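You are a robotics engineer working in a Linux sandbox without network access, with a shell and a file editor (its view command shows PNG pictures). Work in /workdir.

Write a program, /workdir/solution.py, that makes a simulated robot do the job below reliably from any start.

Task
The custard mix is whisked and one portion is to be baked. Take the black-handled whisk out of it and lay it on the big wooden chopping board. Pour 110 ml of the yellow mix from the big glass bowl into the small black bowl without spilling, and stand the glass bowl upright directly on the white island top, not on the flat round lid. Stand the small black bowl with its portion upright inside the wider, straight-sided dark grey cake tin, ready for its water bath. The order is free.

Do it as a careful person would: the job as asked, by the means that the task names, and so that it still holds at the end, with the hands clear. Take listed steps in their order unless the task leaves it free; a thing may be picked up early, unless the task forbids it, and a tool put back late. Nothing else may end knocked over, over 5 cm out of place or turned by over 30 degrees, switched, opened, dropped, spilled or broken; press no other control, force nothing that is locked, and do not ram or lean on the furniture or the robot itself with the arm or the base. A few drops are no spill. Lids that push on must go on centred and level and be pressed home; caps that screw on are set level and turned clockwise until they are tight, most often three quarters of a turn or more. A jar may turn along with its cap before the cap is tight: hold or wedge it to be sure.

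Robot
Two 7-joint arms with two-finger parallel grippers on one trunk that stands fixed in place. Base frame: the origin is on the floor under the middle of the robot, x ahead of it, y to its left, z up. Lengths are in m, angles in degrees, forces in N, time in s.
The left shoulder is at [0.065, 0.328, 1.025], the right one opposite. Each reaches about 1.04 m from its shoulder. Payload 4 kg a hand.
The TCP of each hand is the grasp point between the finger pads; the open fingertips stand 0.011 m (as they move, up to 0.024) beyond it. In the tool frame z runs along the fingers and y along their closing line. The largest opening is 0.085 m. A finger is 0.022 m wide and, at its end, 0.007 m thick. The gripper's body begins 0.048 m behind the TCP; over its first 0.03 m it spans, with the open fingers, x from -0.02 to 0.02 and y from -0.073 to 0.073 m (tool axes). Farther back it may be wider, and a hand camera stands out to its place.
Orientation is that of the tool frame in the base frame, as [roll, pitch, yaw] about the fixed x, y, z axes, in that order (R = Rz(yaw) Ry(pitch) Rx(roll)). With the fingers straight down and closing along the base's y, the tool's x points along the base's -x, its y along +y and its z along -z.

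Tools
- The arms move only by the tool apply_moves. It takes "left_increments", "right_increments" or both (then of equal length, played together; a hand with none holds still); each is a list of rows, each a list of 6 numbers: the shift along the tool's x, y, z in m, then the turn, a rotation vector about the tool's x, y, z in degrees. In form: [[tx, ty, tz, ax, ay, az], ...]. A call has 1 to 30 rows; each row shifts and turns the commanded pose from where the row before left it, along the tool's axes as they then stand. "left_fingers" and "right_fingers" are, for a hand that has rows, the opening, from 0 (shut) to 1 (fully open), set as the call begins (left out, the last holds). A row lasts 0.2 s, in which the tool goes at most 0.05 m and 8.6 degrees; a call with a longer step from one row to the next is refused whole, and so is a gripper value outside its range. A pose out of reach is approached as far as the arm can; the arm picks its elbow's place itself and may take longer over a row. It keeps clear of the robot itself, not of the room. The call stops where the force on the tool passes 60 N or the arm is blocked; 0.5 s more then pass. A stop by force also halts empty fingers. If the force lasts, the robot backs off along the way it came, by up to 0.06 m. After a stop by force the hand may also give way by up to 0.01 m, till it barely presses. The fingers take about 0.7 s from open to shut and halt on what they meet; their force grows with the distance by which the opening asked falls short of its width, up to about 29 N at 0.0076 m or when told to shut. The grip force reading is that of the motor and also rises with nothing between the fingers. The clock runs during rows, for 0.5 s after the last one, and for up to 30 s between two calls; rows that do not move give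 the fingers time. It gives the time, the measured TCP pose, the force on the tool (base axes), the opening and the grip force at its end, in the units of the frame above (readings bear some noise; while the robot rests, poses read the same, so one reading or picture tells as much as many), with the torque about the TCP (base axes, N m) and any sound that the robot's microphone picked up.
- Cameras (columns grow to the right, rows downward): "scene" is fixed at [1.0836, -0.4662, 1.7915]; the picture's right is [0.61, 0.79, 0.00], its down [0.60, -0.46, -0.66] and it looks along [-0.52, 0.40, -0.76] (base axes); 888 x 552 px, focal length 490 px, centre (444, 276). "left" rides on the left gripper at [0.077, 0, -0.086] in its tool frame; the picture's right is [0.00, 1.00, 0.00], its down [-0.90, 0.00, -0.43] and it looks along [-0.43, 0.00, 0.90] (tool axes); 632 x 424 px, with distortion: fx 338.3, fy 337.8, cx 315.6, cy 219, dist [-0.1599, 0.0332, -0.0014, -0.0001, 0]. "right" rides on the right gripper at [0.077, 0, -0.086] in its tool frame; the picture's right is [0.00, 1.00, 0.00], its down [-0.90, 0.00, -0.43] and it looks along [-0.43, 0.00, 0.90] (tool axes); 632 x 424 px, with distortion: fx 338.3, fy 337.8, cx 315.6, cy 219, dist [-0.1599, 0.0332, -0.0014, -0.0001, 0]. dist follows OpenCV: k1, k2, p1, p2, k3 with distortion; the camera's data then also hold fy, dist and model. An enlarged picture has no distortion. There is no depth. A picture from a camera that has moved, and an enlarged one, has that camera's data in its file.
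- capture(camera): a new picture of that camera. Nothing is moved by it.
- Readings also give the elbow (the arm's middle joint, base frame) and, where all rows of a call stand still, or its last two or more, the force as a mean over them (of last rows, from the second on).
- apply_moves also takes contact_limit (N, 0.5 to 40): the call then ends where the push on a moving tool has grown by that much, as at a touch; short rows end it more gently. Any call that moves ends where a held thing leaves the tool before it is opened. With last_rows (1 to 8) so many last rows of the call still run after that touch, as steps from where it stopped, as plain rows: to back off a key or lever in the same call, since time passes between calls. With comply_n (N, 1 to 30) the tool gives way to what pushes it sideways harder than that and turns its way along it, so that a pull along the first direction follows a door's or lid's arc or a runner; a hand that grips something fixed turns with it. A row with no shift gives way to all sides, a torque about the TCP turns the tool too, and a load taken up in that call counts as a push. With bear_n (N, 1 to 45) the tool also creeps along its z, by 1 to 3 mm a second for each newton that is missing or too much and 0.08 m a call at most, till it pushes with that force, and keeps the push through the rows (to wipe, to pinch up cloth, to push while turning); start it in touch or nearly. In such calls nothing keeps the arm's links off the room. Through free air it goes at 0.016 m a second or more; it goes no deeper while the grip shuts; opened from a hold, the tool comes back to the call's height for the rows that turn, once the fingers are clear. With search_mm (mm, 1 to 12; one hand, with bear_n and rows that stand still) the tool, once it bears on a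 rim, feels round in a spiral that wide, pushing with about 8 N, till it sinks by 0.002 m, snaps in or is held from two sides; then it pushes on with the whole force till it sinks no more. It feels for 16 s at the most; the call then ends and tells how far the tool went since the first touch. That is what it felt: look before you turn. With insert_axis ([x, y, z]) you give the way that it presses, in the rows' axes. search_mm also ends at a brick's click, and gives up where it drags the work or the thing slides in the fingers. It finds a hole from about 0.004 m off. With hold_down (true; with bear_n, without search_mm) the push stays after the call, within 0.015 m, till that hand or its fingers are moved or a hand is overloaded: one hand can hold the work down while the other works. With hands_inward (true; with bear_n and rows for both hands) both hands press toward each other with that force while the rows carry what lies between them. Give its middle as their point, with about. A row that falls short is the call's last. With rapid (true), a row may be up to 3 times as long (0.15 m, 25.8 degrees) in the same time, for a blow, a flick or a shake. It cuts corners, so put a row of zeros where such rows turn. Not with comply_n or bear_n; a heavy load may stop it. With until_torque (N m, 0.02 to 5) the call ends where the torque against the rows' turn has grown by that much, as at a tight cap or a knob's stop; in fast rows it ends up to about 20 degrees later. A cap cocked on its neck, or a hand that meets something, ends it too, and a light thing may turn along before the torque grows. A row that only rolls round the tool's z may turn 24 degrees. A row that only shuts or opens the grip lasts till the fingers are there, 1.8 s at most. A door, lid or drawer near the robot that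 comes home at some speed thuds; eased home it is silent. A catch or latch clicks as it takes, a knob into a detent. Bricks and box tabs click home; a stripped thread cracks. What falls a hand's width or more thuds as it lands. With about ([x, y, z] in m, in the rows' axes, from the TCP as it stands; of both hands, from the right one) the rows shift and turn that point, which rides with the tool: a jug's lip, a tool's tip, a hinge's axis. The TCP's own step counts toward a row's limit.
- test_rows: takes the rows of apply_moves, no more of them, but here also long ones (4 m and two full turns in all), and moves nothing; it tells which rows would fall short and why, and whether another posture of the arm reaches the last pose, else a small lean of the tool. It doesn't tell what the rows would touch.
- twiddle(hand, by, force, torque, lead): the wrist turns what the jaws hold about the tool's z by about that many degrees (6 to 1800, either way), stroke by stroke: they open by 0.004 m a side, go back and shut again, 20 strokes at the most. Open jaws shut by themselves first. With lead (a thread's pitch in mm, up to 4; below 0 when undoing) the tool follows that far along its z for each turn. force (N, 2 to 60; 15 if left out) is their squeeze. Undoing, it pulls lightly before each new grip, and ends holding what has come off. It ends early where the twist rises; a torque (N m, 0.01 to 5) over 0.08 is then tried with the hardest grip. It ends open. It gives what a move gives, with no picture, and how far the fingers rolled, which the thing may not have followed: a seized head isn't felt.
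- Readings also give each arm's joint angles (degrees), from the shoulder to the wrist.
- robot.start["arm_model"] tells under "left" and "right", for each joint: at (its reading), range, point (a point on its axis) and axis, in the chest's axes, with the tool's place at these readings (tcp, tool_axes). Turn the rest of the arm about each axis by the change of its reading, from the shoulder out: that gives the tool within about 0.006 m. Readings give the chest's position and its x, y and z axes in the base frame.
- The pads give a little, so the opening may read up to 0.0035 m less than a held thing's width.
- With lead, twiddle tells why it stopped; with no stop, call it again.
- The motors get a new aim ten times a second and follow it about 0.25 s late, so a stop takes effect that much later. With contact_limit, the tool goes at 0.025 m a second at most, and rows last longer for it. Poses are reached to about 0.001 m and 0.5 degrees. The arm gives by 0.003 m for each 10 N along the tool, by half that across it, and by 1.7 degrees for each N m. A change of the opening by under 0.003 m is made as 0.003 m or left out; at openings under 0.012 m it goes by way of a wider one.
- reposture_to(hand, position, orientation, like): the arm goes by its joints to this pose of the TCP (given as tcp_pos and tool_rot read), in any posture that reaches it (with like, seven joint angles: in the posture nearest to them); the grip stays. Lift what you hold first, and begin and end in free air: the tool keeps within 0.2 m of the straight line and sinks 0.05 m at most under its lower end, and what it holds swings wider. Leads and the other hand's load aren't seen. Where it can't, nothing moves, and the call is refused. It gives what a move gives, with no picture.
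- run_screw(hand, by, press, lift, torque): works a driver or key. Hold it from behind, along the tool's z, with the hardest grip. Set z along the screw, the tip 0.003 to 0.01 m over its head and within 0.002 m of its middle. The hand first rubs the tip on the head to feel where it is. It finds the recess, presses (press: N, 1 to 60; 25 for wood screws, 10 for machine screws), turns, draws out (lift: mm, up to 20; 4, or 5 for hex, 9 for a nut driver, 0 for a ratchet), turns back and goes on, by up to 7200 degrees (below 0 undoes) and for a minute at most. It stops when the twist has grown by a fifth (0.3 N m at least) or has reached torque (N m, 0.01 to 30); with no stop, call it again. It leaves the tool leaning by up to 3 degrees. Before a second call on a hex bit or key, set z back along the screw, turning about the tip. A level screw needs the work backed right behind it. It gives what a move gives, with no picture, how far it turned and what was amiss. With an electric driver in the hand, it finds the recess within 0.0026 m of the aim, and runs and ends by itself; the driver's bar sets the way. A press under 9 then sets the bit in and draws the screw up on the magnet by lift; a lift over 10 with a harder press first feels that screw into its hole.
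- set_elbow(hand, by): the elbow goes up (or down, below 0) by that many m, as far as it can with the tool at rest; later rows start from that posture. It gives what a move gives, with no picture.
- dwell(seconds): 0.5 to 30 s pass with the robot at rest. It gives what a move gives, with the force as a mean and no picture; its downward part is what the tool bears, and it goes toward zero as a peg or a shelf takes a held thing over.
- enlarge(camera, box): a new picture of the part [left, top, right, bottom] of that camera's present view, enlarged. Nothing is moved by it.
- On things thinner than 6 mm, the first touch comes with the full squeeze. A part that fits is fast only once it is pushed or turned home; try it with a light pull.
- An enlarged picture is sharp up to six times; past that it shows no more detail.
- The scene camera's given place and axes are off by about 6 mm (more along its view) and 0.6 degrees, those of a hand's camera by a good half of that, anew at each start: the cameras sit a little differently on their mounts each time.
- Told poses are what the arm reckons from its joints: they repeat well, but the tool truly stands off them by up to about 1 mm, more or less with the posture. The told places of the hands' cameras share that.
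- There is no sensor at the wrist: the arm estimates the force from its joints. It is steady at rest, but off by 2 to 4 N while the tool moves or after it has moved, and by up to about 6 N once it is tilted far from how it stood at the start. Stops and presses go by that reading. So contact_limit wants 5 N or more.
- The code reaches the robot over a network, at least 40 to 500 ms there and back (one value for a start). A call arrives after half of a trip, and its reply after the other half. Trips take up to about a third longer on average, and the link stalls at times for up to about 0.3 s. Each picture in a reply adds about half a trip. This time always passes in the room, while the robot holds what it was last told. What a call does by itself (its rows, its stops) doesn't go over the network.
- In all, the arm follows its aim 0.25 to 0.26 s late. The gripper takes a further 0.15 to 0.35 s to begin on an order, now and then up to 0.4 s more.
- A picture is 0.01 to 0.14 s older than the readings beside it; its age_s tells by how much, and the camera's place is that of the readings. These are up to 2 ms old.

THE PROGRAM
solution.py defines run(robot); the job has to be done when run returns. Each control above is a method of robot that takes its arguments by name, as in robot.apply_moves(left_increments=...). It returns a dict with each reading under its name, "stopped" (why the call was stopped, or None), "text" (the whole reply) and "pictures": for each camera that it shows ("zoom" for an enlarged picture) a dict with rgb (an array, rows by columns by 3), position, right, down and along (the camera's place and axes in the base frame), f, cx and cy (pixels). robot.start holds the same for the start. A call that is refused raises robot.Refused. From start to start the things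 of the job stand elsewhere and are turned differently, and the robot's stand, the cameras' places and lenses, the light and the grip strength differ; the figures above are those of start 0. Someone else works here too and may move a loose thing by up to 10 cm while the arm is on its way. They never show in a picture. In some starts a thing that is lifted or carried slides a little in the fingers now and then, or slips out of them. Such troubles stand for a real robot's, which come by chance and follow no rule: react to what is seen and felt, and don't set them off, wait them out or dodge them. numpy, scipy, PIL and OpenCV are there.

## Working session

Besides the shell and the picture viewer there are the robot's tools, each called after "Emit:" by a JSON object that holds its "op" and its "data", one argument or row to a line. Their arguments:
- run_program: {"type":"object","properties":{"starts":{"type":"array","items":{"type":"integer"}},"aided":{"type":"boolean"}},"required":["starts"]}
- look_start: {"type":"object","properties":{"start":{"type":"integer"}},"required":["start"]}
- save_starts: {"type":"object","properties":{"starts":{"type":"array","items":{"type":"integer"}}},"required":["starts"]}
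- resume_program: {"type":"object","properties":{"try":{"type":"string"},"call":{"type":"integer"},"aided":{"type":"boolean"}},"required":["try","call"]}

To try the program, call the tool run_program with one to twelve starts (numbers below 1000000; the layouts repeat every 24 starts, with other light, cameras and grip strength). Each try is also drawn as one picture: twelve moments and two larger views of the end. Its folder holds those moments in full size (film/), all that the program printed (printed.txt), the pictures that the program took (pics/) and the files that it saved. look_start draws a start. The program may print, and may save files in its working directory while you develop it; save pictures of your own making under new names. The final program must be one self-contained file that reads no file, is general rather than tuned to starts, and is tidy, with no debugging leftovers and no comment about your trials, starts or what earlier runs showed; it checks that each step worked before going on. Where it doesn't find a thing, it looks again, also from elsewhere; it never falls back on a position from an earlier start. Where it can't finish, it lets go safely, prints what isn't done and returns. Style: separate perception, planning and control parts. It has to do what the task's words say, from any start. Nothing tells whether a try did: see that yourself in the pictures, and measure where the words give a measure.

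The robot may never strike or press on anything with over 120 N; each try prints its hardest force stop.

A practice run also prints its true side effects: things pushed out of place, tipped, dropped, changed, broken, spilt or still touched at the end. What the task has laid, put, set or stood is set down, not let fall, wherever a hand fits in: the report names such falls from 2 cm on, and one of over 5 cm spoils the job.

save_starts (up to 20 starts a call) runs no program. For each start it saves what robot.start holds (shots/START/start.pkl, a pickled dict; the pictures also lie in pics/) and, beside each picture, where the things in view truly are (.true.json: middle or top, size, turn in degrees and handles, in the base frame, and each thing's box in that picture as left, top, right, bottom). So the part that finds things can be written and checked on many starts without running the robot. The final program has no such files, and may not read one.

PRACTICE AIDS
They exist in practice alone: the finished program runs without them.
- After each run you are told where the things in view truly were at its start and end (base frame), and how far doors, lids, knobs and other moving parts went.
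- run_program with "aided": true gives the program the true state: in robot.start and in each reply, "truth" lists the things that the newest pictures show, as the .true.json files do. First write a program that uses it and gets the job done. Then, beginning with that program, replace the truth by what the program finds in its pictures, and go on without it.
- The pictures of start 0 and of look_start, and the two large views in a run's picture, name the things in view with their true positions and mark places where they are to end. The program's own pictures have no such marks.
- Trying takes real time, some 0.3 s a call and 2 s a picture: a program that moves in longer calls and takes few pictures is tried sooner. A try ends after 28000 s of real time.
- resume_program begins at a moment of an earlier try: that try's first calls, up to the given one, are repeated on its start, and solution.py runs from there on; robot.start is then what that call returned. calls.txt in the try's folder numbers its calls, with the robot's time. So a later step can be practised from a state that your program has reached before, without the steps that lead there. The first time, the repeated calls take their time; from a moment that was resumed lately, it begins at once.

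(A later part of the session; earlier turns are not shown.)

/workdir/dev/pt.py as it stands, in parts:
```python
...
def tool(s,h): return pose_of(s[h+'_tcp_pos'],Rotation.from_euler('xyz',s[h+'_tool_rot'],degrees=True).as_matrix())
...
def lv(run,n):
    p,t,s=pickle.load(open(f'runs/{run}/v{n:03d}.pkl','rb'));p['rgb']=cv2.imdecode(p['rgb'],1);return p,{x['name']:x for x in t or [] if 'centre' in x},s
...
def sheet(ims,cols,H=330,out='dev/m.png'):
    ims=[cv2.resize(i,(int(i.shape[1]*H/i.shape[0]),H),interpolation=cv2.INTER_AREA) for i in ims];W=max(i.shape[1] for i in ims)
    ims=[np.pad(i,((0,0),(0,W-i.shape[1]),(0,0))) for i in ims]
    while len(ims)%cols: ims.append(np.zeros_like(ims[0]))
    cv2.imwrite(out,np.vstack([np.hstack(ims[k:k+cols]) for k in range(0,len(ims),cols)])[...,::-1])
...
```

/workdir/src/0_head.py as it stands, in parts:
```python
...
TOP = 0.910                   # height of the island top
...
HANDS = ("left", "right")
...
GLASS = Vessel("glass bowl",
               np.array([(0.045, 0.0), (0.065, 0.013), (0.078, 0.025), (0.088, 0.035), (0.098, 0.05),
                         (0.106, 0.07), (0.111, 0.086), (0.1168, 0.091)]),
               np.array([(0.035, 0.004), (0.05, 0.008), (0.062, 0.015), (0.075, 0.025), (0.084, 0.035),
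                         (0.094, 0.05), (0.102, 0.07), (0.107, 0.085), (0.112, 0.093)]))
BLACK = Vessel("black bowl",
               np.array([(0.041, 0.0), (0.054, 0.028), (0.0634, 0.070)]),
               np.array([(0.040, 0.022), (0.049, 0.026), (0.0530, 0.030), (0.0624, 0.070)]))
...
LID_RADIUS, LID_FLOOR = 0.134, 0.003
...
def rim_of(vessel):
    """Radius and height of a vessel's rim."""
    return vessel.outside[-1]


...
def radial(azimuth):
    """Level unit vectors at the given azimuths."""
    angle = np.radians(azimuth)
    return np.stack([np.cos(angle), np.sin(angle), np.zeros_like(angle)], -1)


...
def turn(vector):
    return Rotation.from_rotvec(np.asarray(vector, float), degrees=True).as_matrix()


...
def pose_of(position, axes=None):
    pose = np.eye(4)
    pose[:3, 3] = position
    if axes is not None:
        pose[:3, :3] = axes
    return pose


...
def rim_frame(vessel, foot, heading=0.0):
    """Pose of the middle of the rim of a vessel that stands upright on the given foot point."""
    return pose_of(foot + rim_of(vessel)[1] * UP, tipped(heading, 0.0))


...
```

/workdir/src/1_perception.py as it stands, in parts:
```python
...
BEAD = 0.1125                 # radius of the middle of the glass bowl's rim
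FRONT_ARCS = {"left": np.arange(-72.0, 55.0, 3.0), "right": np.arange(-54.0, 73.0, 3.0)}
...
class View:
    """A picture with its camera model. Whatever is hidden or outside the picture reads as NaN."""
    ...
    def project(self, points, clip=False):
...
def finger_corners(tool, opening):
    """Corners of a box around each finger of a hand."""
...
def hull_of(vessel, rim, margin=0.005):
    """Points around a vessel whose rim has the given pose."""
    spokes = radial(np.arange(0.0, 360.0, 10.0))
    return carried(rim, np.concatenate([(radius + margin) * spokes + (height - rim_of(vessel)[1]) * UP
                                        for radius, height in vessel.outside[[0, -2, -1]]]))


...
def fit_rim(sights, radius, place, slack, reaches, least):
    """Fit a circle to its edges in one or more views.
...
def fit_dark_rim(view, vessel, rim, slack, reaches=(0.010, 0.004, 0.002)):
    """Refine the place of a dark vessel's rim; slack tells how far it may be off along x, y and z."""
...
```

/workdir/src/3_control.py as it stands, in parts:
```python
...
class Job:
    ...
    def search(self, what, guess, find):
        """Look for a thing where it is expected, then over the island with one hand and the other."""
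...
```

View /workdir/dev/m.png

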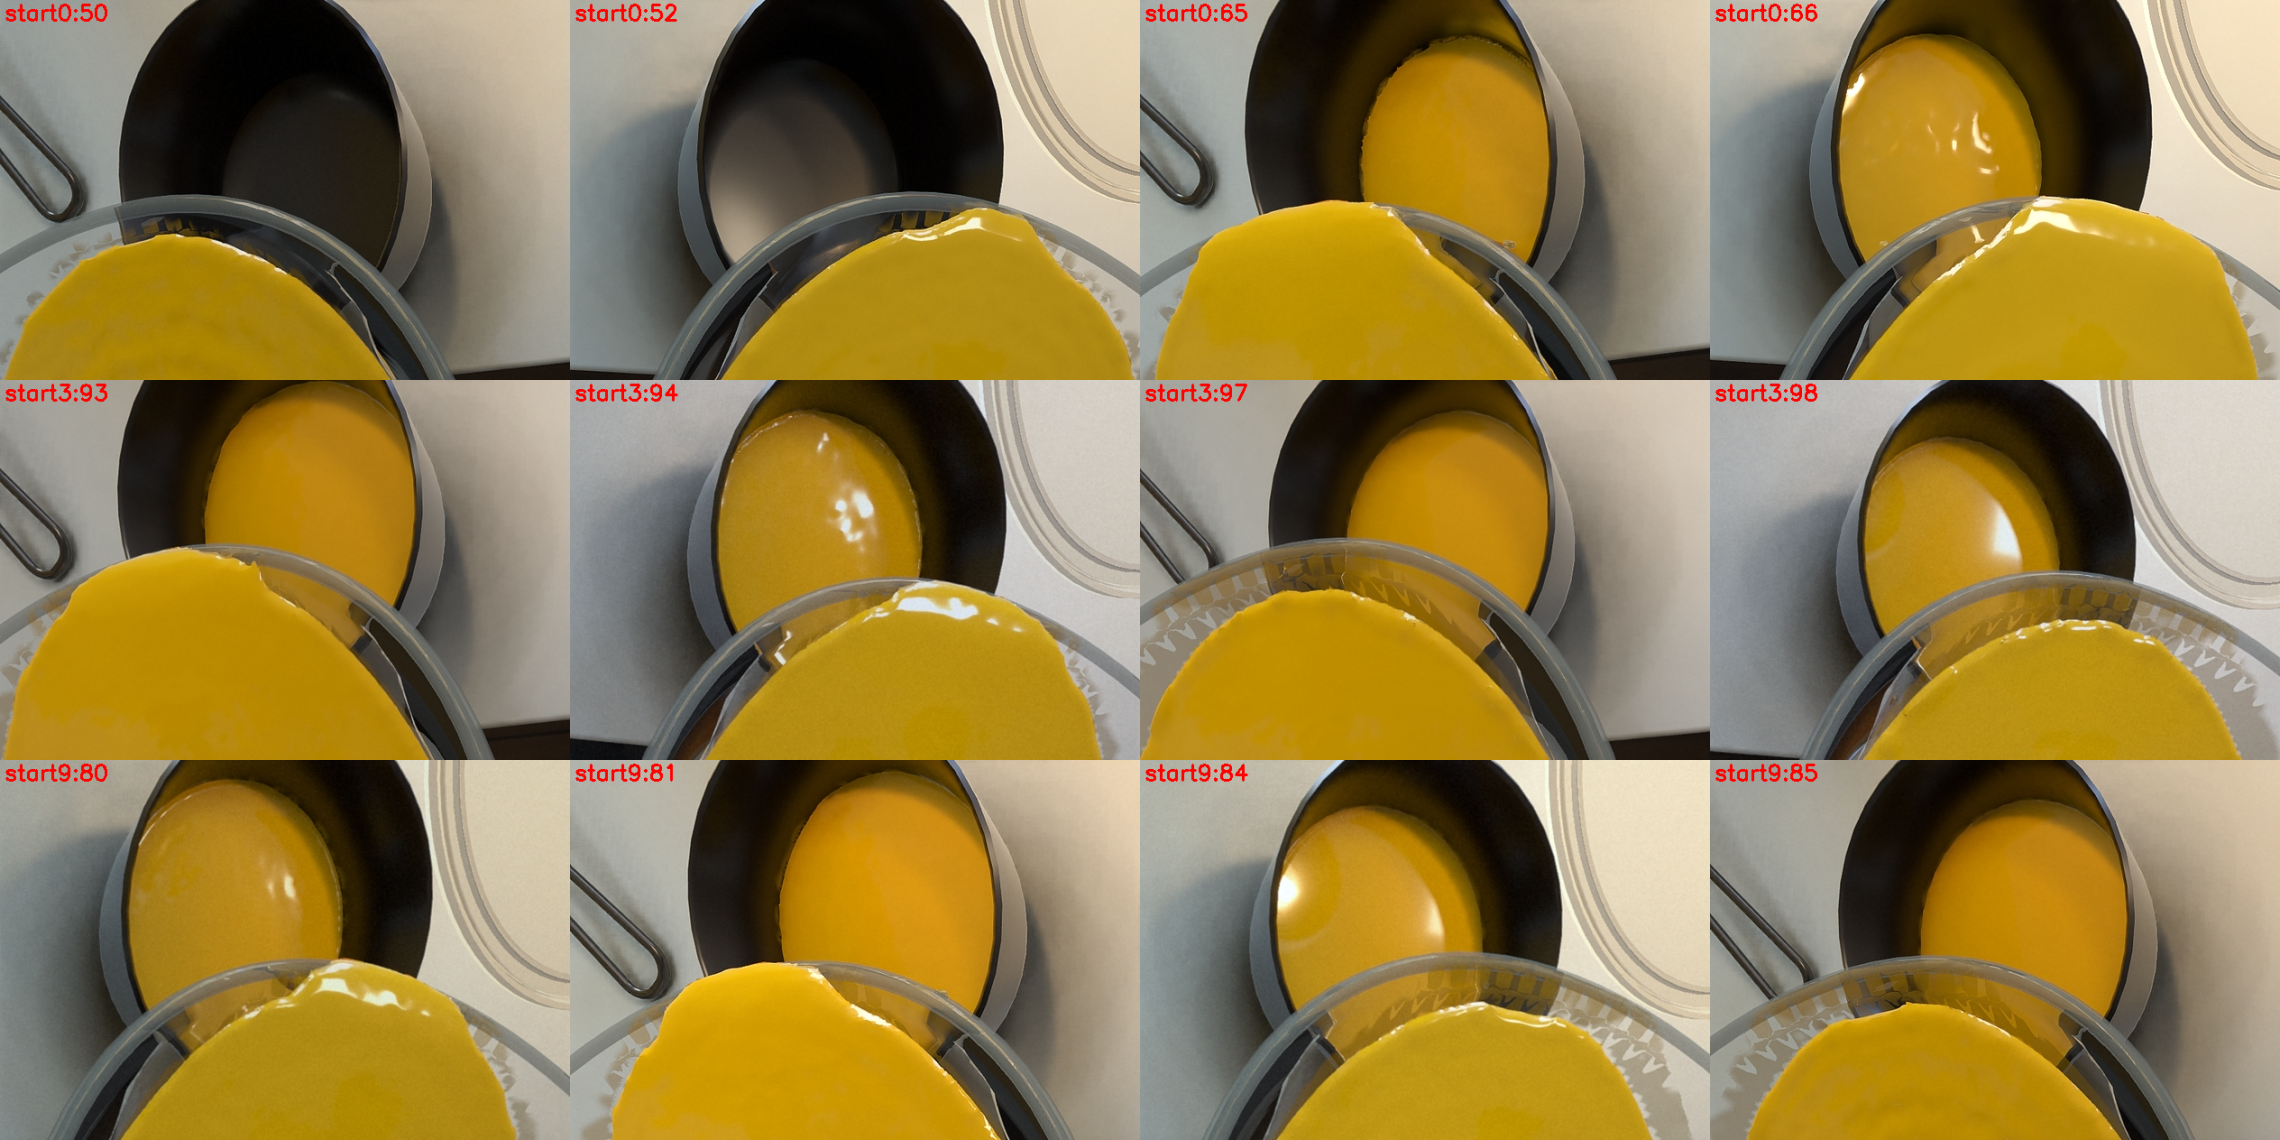

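```bash
cd /workdir; sed -n '/glass_heading/,/enlarge/p' runs/015_start0/log.txt | head -60 | sed 's/J\[[^]]*\]//g' | cut -c1-170; cat dev/lvset.py
```

```text
      glass_heading -> 0.000 [0.01s]
 34   81.7 apply_ l n12 [0.6567, 0.1629, 1.0373] F[-2, 1, 1] w0.0379  r n12 [0.6573, -0.0799, 1.0362] F[-1, 0, -1] w0.0379   
 35        capture left  
 36        capture right  
      fit_glass_rim -> (P[0.658 0.023 0.991] r[0. 0. 0.], 1.178) [0.03s]
      fit_glass_rim -> (P[0.652 0.045 1.002] r[0. 0. 0.], 1.299) [0.03s]
 37   83.6 apply_ l n1 [0.6607, 0.1556, 1.0372] F[-4, -1, 2] w0.0379  r n1 [0.6613, -0.0881, 1.0362] F[-1, 1, 0] w0.0379   
 38   86.4 apply_ l n5 [0.6598, 0.139, 0.9895] F[-1, 1, 4] w0.0379  r n5 [0.6601, -0.0709, 0.9888] F[-1, 1, 1] w0.0379   
 39   88.5 apply_ l n5 [0.6593, 0.1385, 0.9887] F[0, 3, 5] w0.0079  r n5 [0.6599, -0.0702, 0.9895] F[0, -1, 1] w0.0084   
      TRUTH glass mixing bowl [0.647, 0.035, 0.96] 1
 40   91.3 apply_ l n10 [0.6596, 0.1377, 1.086] F[-2, 3, -7] w0.0077  r n10 [0.6601, -0.0708, 1.0849] F[1, -1, -6] w0.0084   
      TRUTH glass mixing bowl [0.647, 0.034, 1.056] 1
 41        capture left  
      TRUTH glass mixing bowl [0.647, 0.034, 1.057] 1
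 42        capture right  
      fit_glass_rim -> (P[0.659 0.031 1.1  ] r[1.1 1.7 0. ], 0.704) [0.41s]
      custard_in_glass -> 402.398 [0.02s]
      pouring_heading -> 0.000 [0.01s]
 43   99.4 apply_ l n30 [0.3309, 0.3717, 1.0835] F[-1, -1, -8] w0.0077  r n30 [0.332, 0.1631, 1.0868] F[0, 3, -8] w0.0091   
      TRUTH glass mixing bowl [0.31, 0.267, 1.062] 21
 44        capture left  
 45        capture right  
      fit_glass_rim -> (P[0.336 0.264 1.1  ] r[-2.  20.6  0.4], 0.927) [0.36s]
      custard_in_glass -> 437.834 [0.02s]
      fit_dark_rim black bowl -> (P[0.477 0.265 0.98 ] r[0. 0. 0.], 0.548) [0.04s]
      fit_dark_rim black bowl -> (P[0.472 0.256 0.98 ] r[0. 0. 0.], 0.581) [0.03s]
      black_bowl_under_lip -> [0.474 0.261 0.91 ] [0.07s]
 46  102.4 apply_ l n5 [0.3455, 0.3686, 1.0745] F[-2, -2, -9] w0.0077  r n5 [0.3434, 0.1603, 1.0709] F[0, 3, -8] w0.0091   
      TRUTH glass mixing bowl [0.32, 0.265, 1.052] 26
 47        capture left  
 48        capture right  
      fit_glass_rim -> (P[0.349 0.26  1.089] r[-0.2 25.8  0. ], 1.056) [0.33s]
      custard_in_glass -> 471.782 [0.02s]
      fit_dark_rim black bowl -> (P[0.476 0.263 0.98 ] r[0. 0. 0.], 0.395) [0.03s]
      fit_dark_rim black bowl -> (P[0.471 0.256 0.98 ] r[0. 0. 0.], 0.424) [0.03s]
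      black_bowl_under_lip -> [0.474 0.259 0.91 ] [0.07s]
 49  104.9 apply_ l n3 [0.3467, 0.3682, 1.074] F[-2, -3, -8] w0.0077  r n3 [0.3444, 0.1598, 1.0698] F[0, 3, -8] w0.0091   
      TRUTH glass mixing bowl [0.321, 0.265, 1.052] 28
 50        enlarge right [116, 0, 326, 187] 
      glass_heading -> 0.000 [0.01s]
 78  136.6 apply_ l n5 [0.6601, 0.1444, 1.0864] F[0, 5, -7] w0.0072  r n5 [0.6593, -0.0687, 1.0875] F[-3, -3, -5] w0.0077   
      TRUTH glass mixing bowl [0.653, 0.037, 1.055] 3
 79  141.8 apply_ l n22 [0.8807, 0.0936, 1.0862] F[0, 4, -4] w0.0067  r n22 [0.8802, -0.1222, 1.0832] F[-2, -3, -7] w0.0077   
      TRUTH glass mixing bowl [0.873, -0.016, 1.05] 3
 80        capture left  
 81        capture right  
      fit_glass_rim -> (P[ 0.882 -0.019  1.101] r[-1.8  1.1  0. ], 1.189) [0.36s]
      custard_in_glass -> 279.525 [0.02s]
 82  145.1 apply_ l n7 [0.8755, 0.092, 1.0301] F[-4, 7, -5] w0.0067  r n7 [0.8747, -0.1235, 1.0205] F[-2, -4, -6] w0.0077   
      TRUTH glass mixing bowl [0.868, -0.016, 0.99] 4
 83  148.8 apply_ l n23 [0.8757, 0.0935, 0.9982] F[-2, 1, -4] w0.0065  r n23 [0.8751, -0.1225, 0.99] F[-1, 0, -4] w0.0077  ["stopped in row 15 (left hand): the force on t
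      TRUTH glass mixing bowl [0.868, -0.016, 0.959] 3
      sink -> 0.010 [0.02s]
 84  151.2 apply_ l n5 [0.875, 0.0932, 0.9984] F[-2, -1, 1] w0.0379  r n5 [0.8748, -0.1227, 0.9903] F[0, 1, -1] w0.0384   
      TRUTH glass mixing bowl [0.87, -0.015, 0.957] 0
 85  153.1 apply_ l n6 [0.8757, 0.1098, 1.0462] F[-1, 2, 2] w0.0379  r n6 [0.8697, -0.135, 1.0477] F[-1, 0, 0] w0.0384   
 86  157.1 apply_ r n16 [0.3793, -0.2572, 1.1903] F[0, 0, 0] w0.0384   
 87  161.2 apply_ l n13 [0.5625, 0.3123, 1.1503] F[-1, 0, 1] w0.0000   
 88        capture left  
      spot_dark_vessel cake tin -> ([0.752 0.314 0.91 ], 0.793) [0.07s]
exec(open('dev/pt.py').read())
import re
def level_set(runs):
    out=[]
    for run in runs:
        L=open(f'runs/{run}/log.txt').read().split('\n')
        for i,l in enumerate(L):
            m=re.match(r'\s*(\d+)\s+enlarge (left|right)',l)
            if m:
                for l2 in L[i:i+5]:
                    m2=re.search(r'custard_in_black_bowl -> \(\[(.*?)\], (\w+), (.*?)\)',l2)
                    if m2: out.append((run,int(m[1]),m[2],np.array(m2[1].split(),float),m2[3]));break
    return out
def load(run,n,hand,foot):
    p,t,s=lv(run,n)
    v=View(p,finger_corners(tool(s,hand),s[hand+'_grip_width']))
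    # glass hull from truth
    g=t.get('glass mixing bowl')
    return v,t,s
```

```bash
cd /workdir; cat > dev/pourset.py <<'EOF'
exec(open('dev/pt.py').read())
import re
def nums(s): return np.array(re.findall(r'-?\d+\.?\d*(?:e-?\d+)?',s),float)
def pour_set(run):
    """enlarged pour views: (n, hand, picture, truth, state, glass rim, foot, mount error, logged volume)"""
    L=open(f'runs/{run}/log.txt').read().split('\n'); out=[]
    grips=None; foot=None; errs={h:np.zeros(3) for h in HANDS}; last=None; pend=[]; mode=None
    for i,l in enumerate(L):
        m=re.match(r'\s*(\d+)\s+(capture|enlarge) (left|right)',l)
        if m:
            last=(int(m[1]),m[3])
            if m[2]=='enlarge':
                p,t,s=lv(run,last[0]); vol=None
                for l2 in L[i+1:i+4]:
                    m2=re.search(r'custard_in_black_bowl -> \(\[(.*?)\], (.*?)\)',l2)
                    if m2: vol=None if m2[2]=='None' else float(m2[2])
                out.append(dict(n=last[0],hand=m[3],p=p,t=t,s=s,rim=tool(s,'left')@np.linalg.inv(grips),foot=foot,err=dict(errs),vol=vol))
        m=re.search(r'fit_glass_rim -> \(P\[(.*?)\] r\[(.*?)\], (.*?)\)',l)
        if m:
            P=pose_of(nums(m[1]),turn(nums(m[2])))
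            if 'fit_glass_rim' in L[i+1] and 'capture right' in L[i-1] and not nums(m[2]).any():
                P2=nums(re.search(r'P\[(.*?)\]',L[i+1])[1]); mid=(P[:3,3]+P2)/2; mid[2]=TOP+LID_FLOOR+.091
                s=lv(run,last[0])[2]
                for h,seen in (('left',P[:3,3]),('right',P2)): errs[h]=errs[h]+tool(s,h)[:3,:3].T@(mid-seen)
            elif 'custard_in_glass' in L[i+1]:
                s=lv(run,last[0])[2]; grips=np.linalg.inv(P)@tool(s,'left')
        m=re.search(r'black_bowl_under_lip -> \[(.*?)\]',l)
        if m: foot=nums(m[1])
    return out
def pour_view(d,calibrated=False):
    h=d['hand'];T=tool(d['s'],h)
    return View(d['p'],[*finger_corners(T,d['s'][h+'_grip_width']),hull_of(GLASS,d['rim'])],T[:3,:3]@d['err'][h]*calibrated)
EOF
cat > dev/t36.py <<'EOF'
exec(open('dev/pourset.py').read())
for k in range(12):
    run=f'015_start{k}';D=pour_set(run)
    print('==',k,'calib',{h:(D[0]['err'][h]*1e3).round() for h in HANDS})
    for h in HANDS:
        ds=[d for d in D if d['hand']==h]
        for d in (ds[0],ds[len(ds)//2],ds[-2],ds[-1]):
            v=pour_view(d);tr=d['t'].get('black bowl');c=np.array(tr['centre'])
            true=np.array([c[0],c[1],TOP+.07])
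            r,a=fit_dark_rim(v,BLACK,rim_frame(BLACK,d['foot']),(.02,.02,.01))
            r2,a2=fit_rim([(v,v.light,np.arange(0,360.,3))],rim_of(BLACK)[0],lambda s:pose_of(rim_frame(BLACK,d['foot'])[:3,3]+s),(.02,.02,.01),(.01,.004,.002),.08)
            print(h[0],d['n'],'old',(r[:3,3]-true)*1e3,round(a,2),'  all',(r2[:3,3]-true)*1e3,round(a2,2),d['vol'])
EOF
python3 dev/t36.py
```

```text
== 0 calib {'left': array([  9.,  -6., -14.]), 'right': array([ 6., 10., -2.])}
l 52 old [ 0.3 -2.  -1.1] 0.29   all [-2.   1.8  2.8] 0.29 None
l 120 old [ 0.3 -2.  -0.7] 0.28   all [-1.7  1.7  2.9] 0.31 70.408
l 133 old [-0.1 -1.7 -0.8] 0.28   all [-1.9  1.9  2.6] 0.3 106.778
l 137 old [ 0.3 -1.9 -0.9] 0.4   all [-2.3  2.   3.1] 0.35 114.204
r 50 old [ 2.6  4.  -1.2] 0.32   all [ 2.4  3.8 -1. ] 0.34 None
r 118 old [ 2.1  4.  -1.1] 0.33   all [-0.2 -0.2  3. ] 0.31 56.208
r 132 old [ 1.9  3.7 -0.9] 0.33   all [-0.2 -0.3  3. ] 0.32 103.083
r 136 old [ 2.   3.9 -1.4] 0.46   all [-0.9 -0.4  3.2] 0.42 112.344
== 1 calib {'left': array([ 4., -3., -1.]), 'right': array([-4.,  5., -0.])}
l 52 old [-3.3 -4.8 -2.4] 0.33   all [-5.4 -1.   1.1] 0.32 None
l 67 old [-4.8 -2.1  0.5] 0.24   all [-5.2 -1.   1.4] 0.33 61.5
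l 72 old [-4.8 -2.3  0.3] 0.24   all [-5.4 -0.8  1.6] 0.32 99.393
l 76 old [-3.7 -4.6 -2.1] 0.29   all [-5.7 -1.   1.1] 0.34 108.629
r 50 old [2.1 3.2 1.5] 0.33   all [1.7 2.9 1.9] 0.33 None
r 66 old [1.3 2.7 2. ] 0.25   all [ 0.2 -0.1  4.6] 0.31 37.73
r 71 old [-0.7 -2.6  6.8] 0.24   all [ 0.4 -0.2  4.6] 0.3 None
r 75 old [1.3 2.2 2.6] 0.3   all [ 0.2 -0.2  4.8] 0.32 112.344
== 2 calib {'left': array([ 6., -7., -7.]), 'right': array([ 4.,  9., -4.])}
l 52 old [  5.9 -10.  -11.1] 0.55   all [ 2.1 -4.6 -5.6] 0.45 None
l 68 old [  5.   -9.9 -10.8] 0.37   all [ 2.2 -4.8 -6. ] 0.38 81.185
l 74 old [  4.9  -9.8 -10.7] 0.37   all [ 2.2 -4.8 -6. ] 0.38 103.083
l 78 old [  5.5 -10.  -10.8] 0.58   all [ 2.  -4.9 -5.6] 0.48 116.063
r 50 old [ 4.7  5.4 -4.4] 0.42   all [ 4.4  5.1 -4.1] 0.38 None
r 69 old [ 3.2  4.4 -3.6] 0.3   all [ 2.   1.7 -0.9] 0.32 86.617
r 75 old [ 3.2  4.4 -3.6] 0.3   all [ 2.   1.7 -1. ] 0.32 106.778
r 79 old [ 4.2  4.7 -3.7] 0.38   all [ 2.5  1.8 -0.8] 0.37 117.938
== 3 calib {'left': array([ 6., -2., -5.]), 'right': array([-5.,  7.,  3.])}
l 52 old [ 1.7 -4.  -5.5] 0.42   all [-1.7  0.7 -0.6] 0.36 None
l 80 old [ 1.2 -3.7 -4.7] 0.3   all [-1.4  0.7 -0.4] 0.34 81.185
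l 94 old [ 1.2 -3.7 -4.6] 0.29   all [-1.4  0.6 -0.4] 0.33 112.344
l 98 old [ 1.5 -3.8 -5.3] 0.41   all [-1.7  0.7 -0.7] 0.37 121.678
r 50 old [7.8 0.1 4.5] 0.32   all [ 7.5 -0.1  4.8] 0.31 None
r 79 old [ 7.9 -0.3  3.9] 0.22   all [ 6.3 -3.2  6.6] 0.25 None
r 93 old [ 7.8 -0.3  3.9] 0.22   all [ 6.2 -3.2  6.6] 0.25 None
r 97 old [ 7.6 -0.4  4.5] 0.32   all [ 5.7 -3.2  7.3] 0.28 121.678
== 4 calib {'left': array([ 1., -5., -5.]), 'right': array([ 4.,  6., -1.])}
l 52 old [ 2.3 -3.4 -6.4] 0.37   all [-0.4  0.7 -2.3] 0.32 None
l 71 old [ 1.4 -3.2 -5.9] 0.28   all [-0.7  0.5 -2.4] 0.34 79.378
l 79 old [-0.4  0.1 -2.9] 0.26   all [-0.6  0.4 -2.5] 0.33 103.083
l 83 old [ 2.3 -2.9 -6.5] 0.37   all [-0.3  1.  -2.5] 0.36 112.344
r 50 old [-1.6  9.2 -3.6] 0.43   all [-1.8  9.1 -3.4] 0.38 None
r 72 old [-2.9  8.1 -2. ] 0.28   all [-4.4  5.3  0.7] 0.29 86.617
r 80 old [-3.   8.  -1.9] 0.27   all [-4.4  5.3  0.7] 0.3 106.778
r 84 old [-2.5  8.2 -2.8] 0.37   all [-4.4  5.3  0.1] 0.37 116.063
== 5 calib {'left': array([  2.,  -4., -10.]), 'right': array([ 8.,  6., -1.])}
l 52 old [ 4.6 -4.6 -0.3] 0.36   all [ 1.7 -0.3  3.8] 0.34 None
l 70 old [ 4.4 -4.  -0.2] 0.27   all [ 2.3 -0.1  3.4] 0.35 42.616
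l 77 old [ 4.3 -3.9 -0.1] 0.26   all [2.2 0.  3.4] 0.35 101.24
l 81 old [ 4.5 -4.3 -0.3] 0.37   all [ 1.8 -0.2  3.6] 0.38 117.938
r 50 old [-0.5 -1.9 -6.2] 0.54   all [-0.8 -2.2 -5.7] 0.48 None
r 69 old [-1.9 -2.4 -4.9] 0.54   all [-4.  -5.  -1.7] 0.54 70.408
r 78 old [-2.  -2.5 -4.8] 0.54   all [-4.  -5.1 -1.6] 0.54 104.921
r 82 old [-1.1 -2.5 -5.4] 0.52   all [-3.2 -5.5 -1.8] 0.5 114.204
== 6 calib {'left': array([ 2., -3., -3.]), 'right': array([-4.,  6.,  4.])}
l 52 old [ 1.5  1.6 -2.1] 0.6   all [ 0.9  1.7 -1.6] 0.56 None
l 64 old [ 1.7  1.2 -2.7] 0.41   all [ 0.9  1.5 -1.9] 0.44 36.129
l 70 old [ 1.8  1.3 -2.4] 0.38   all [ 1.   1.6 -1.7] 0.42 97.565
l 74 old [ 0.9  1.5 -1.8] 0.6   all [ 0.4  1.7 -1.4] 0.56 119.808
r 50 old [2.2 7.7 4.5] 0.63   all [2.  7.1 5.2] 0.6 None
r 62 old [2.2 7.5 4.3] 0.55   all [2.4 3.8 7.9] 0.49 14.066
r 69 old [2.3 7.4 4.6] 0.47   all [2.6 3.9 8.1] 0.45 93.894
r 73 old [2.4 7.1 5. ] 0.6   all [2.3 3.4 8.5] 0.52 116.063
== 7 calib {'left': array([  5.,  -5., -14.]), 'right': array([4., 9., 3.])}
l 52 old [ 2.1 -6.5 -3.9] 0.46   all [-0.4 -3.  -0.3] 0.43 None
l 75 old [ 2.2 -6.5 -4.4] 0.3   all [ 0.3 -2.9 -1. ] 0.34 81.185
l 83 old [ 2.3 -6.5 -4.4] 0.3   all [ 0.3 -2.9 -0.9] 0.34 106.778
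l 87 old [ 2.6 -6.6 -4. ] 0.44   all [-0.2 -2.8 -0.1] 0.47 114.204
r 50 old [0.4 0.2 1.5] 0.54   all [0.3 0.1 1.6] 0.48 None
r 74 old [-0.1 -0.4  2.8] 0.3   all [-1.9 -3.4  5.7] 0.26 77.569
r 82 old [-0.  -0.4  2.8] 0.3   all [-1.8 -3.5  5.7] 0.26 106.778
r 86 old [ 0.2 -0.1  2.4] 0.39   all [-0.5 -0.8  3.2] 0.32 117.938
== 8 calib {'left': array([  1.,  -4., -10.]), 'right': array([3., 9., 6.])}
l 52 old [ 6.5 -2.2  1.4] 0.28   all [3.5 1.6 5.3] 0.32 None
l 85 old [ 7.1 -3.3  0.2] 0.22   all [4.  1.7 5.1] 0.31 None
l 103 old [ 7.  -3.   0.3] 0.22   all [4.  1.8 5.1] 0.31 None
l 107 old [ 6.5 -2.1  1.5] 0.28   all [3.7 1.5 5.4] 0.32 116.063
r 50 old [0.3 1.2 3.6] 0.47   all [0.9 1.9 2.9] 0.42 None
r 84 old [1.1 0.8 3.7] 0.28   all [-0.2 -1.7  5.9] 0.28 82.982
r 104 old [1.2 1.1 3.5] 0.28   all [-0.2 -1.8  5.9] 0.27 108.629
r 108 old [0.1 0.5 4.2] 0.37   all [-1.4 -2.   6.4] 0.33 119.808
== 9 calib {'left': array([  6.,  -4., -12.]), 'right': array([ 5.,  7., -0.])}
l 52 old [ 3.5 -2.  -4.7] 0.36   all [ 1.   1.9 -0.7] 0.32 None
l 72 old [ 2.8 -1.6 -4.1] 0.26   all [ 1.1  1.8 -0.8] 0.32 90.252
l 80 old [ 2.8 -1.4 -4. ] 0.26   all [ 1.1  1.9 -0.8] 0.32 106.778
l 84 old [ 3.3 -1.9 -4.5] 0.34   all [ 1.   1.7 -0.8] 0.32 123.562
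r 50 old [ 3.1  1.7 -1.8] 0.37   all [ 2.9  1.5 -1.6] 0.36 None
r 73 old [ 2.2  1.4 -1.6] 0.25   all [ 0.6 -1.7  1.3] 0.25 79.378
r 81 old [ 2.2  1.3 -1.5] 0.25   all [ 0.7 -1.7  1.3] 0.25 112.344
r 85 old [ 2.6  1.3 -1.5] 0.32   all [ 0.6 -1.9  1.6] 0.28 119.808
== 10 calib {'left': array([ 5., -4., -7.]), 'right': array([ 4.,  5., -3.])}
l 52 old [ 1.5 -4.2 -2.2] 0.39   all [-1.4 -0.3  1.9] 0.37 None
l 75 old [ 1.2 -3.5 -1.3] 0.27   all [-0.7 -0.   1.9] 0.32 68.618
l 86 old [ 1.  -3.2 -1.1] 0.26   all [-0.7 -0.   1.8] 0.32 103.083
l 90 old [ 1.5 -3.9 -1.9] 0.37   all [-1.1 -0.2  1.9] 0.38 112.344
r 50 old [ 0.3  3.9 -4.9] 0.52   all [ 0.8  4.4 -5.4] 0.46 None
r 76 old [-0.3  3.5 -4.6] 0.3   all [-1.5  1.3 -2.5] 0.3 73.984
r 87 old [-0.2  3.4 -4.5] 0.3   all [-1.4  1.2 -2.4] 0.32 104.921
r 91 old [-0.2  3.6 -4.4] 0.39   all [-2.1  1.7 -2.1] 0.41 116.063
== 11 calib {'left': array([ 1., -6., -1.]), 'right': array([ 3.,  5., -4.])}
l 52 old [ 4.4 -6.2 -4. ] 0.47   all [ 1.3 -1.6  0.5] 0.4 None
l 73 old [ 3.9 -5.9 -3.5] 0.33   all [ 1.6 -1.7  0.3] 0.37 82.982
l 83 old [ 3.8 -5.8 -3.4] 0.33   all [ 1.6 -1.7  0.3] 0.38 106.778
l 87 old [ 4.7 -6.  -3.7] 0.47   all [ 1.8 -1.6  0.5] 0.42 116.063
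r 50 old [ 2.3  4.2 -7. ] 0.58   all [ 2.2  4.2 -6.8] 0.5 None
r 74 old [ 0.7  3.6 -5.9] 0.33   all [-0.6  1.4 -3.6] 0.37 84.801
r 84 old [ 0.7  3.6 -5.9] 0.33   all [-0.5  1.4 -3.7] 0.37 104.921
r 88 old [ 1.3  3.6 -6.1] 0.49   all [-0.9  1.2 -3.2] 0.48 114.204
```

```bash
cd /workdir; cat > dev/t37.py <<'EOF'
exec(open('dev/pourset.py').read())
def confirm_set(run):
    L=open(f'runs/{run}/log.txt').read().split('\n');out=[]
    for i,l in enumerate(L):
        m=re.search(r'fit_glass_rim -> \(P\[(.*?)\] r\[(.*?)\], (.*?)\)',l)
        if m and 'fit_glass_rim' in L[i+1] and 'capture right' in L[i-1] and not nums(m[2]).any():
            n=int(L[i-1].split()[0]);out.append((n-1,n,nums(m[1]),nums(re.search(r'P\[(.*?)\]',L[i+1])[1])))
    return out
if __name__=='__main__':
    ims=[]
    for k in range(12):
        run=f'015_start{k}'
        for a,b,pl,pr in confirm_set(run)[:1]:
            for n,h,seen in ((a,'left',pl),(b,'right',pr)):
                p,t,s=lv(run,n);c=np.array(t['glass mixing bowl']['centre']);true=np.array([c[0],c[1],TOP+LID_FLOOR+.091])
                print(k,h[0],(seen-true)*1e3,t['glass mixing bowl'].get('tilt'),end='   ')
                if k in (0,7):
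                    v=hv(p,s,h);im=cv2.resize(p['rgb'],None,fx=2,fy=2,interpolation=cv2.INTER_CUBIC)
                    for P,col in ((true,(255,0,0)),(seen,(0,0,255))):
                        for u in v.project(P+BEAD*radial(FRONT_ARCS[h][::2])): cv2.circle(im,(int(u[0]*2+.5),int(u[1]*2+.5)),2,col,-1)
                    ims.append(im)
            print()
    sheet(ims,2,700)
EOF
python3 dev/t37.py
```

```text
0 l [ 11. -15. -13.] 0   0 r [ 5.  7. -2.] 0   
1 l [-2. -3. -2.] 0   1 r [3. 5. 4.] 0   
2 l [  9. -11.  -6.] 0   2 r [ 8.  9. -2.] 0   
3 l [ 5. -7. -7.] 0   3 r [7. 2. 8.] 0   
4 l [ 5. -4. -3.] 0   4 r [ 0.  9. -2.] 0   
5 l [ 13. -14.  -7.] 0   5 r [ 2.  0. -4.] 0   
6 l [ 6. -2. -2.] 0   6 r [5. 5. 7.] 0   
7 l [ 13. -15. -11.] 0   7 r [2. 3. 2.] 0   
8 l [ 15. -11.  -6.] 0   8 r [2. 3. 5.] 0   
9 l [ 14. -11. -11.] 0   9 r [ 7.  5. -1.] 0   
10 l [ 7. -8. -7.] 0   10 r [ 4.  5. -3.] 0   
11 l [ 5. -5.  1.] 0   11 r [ 6.  7. -3.] 0   
```

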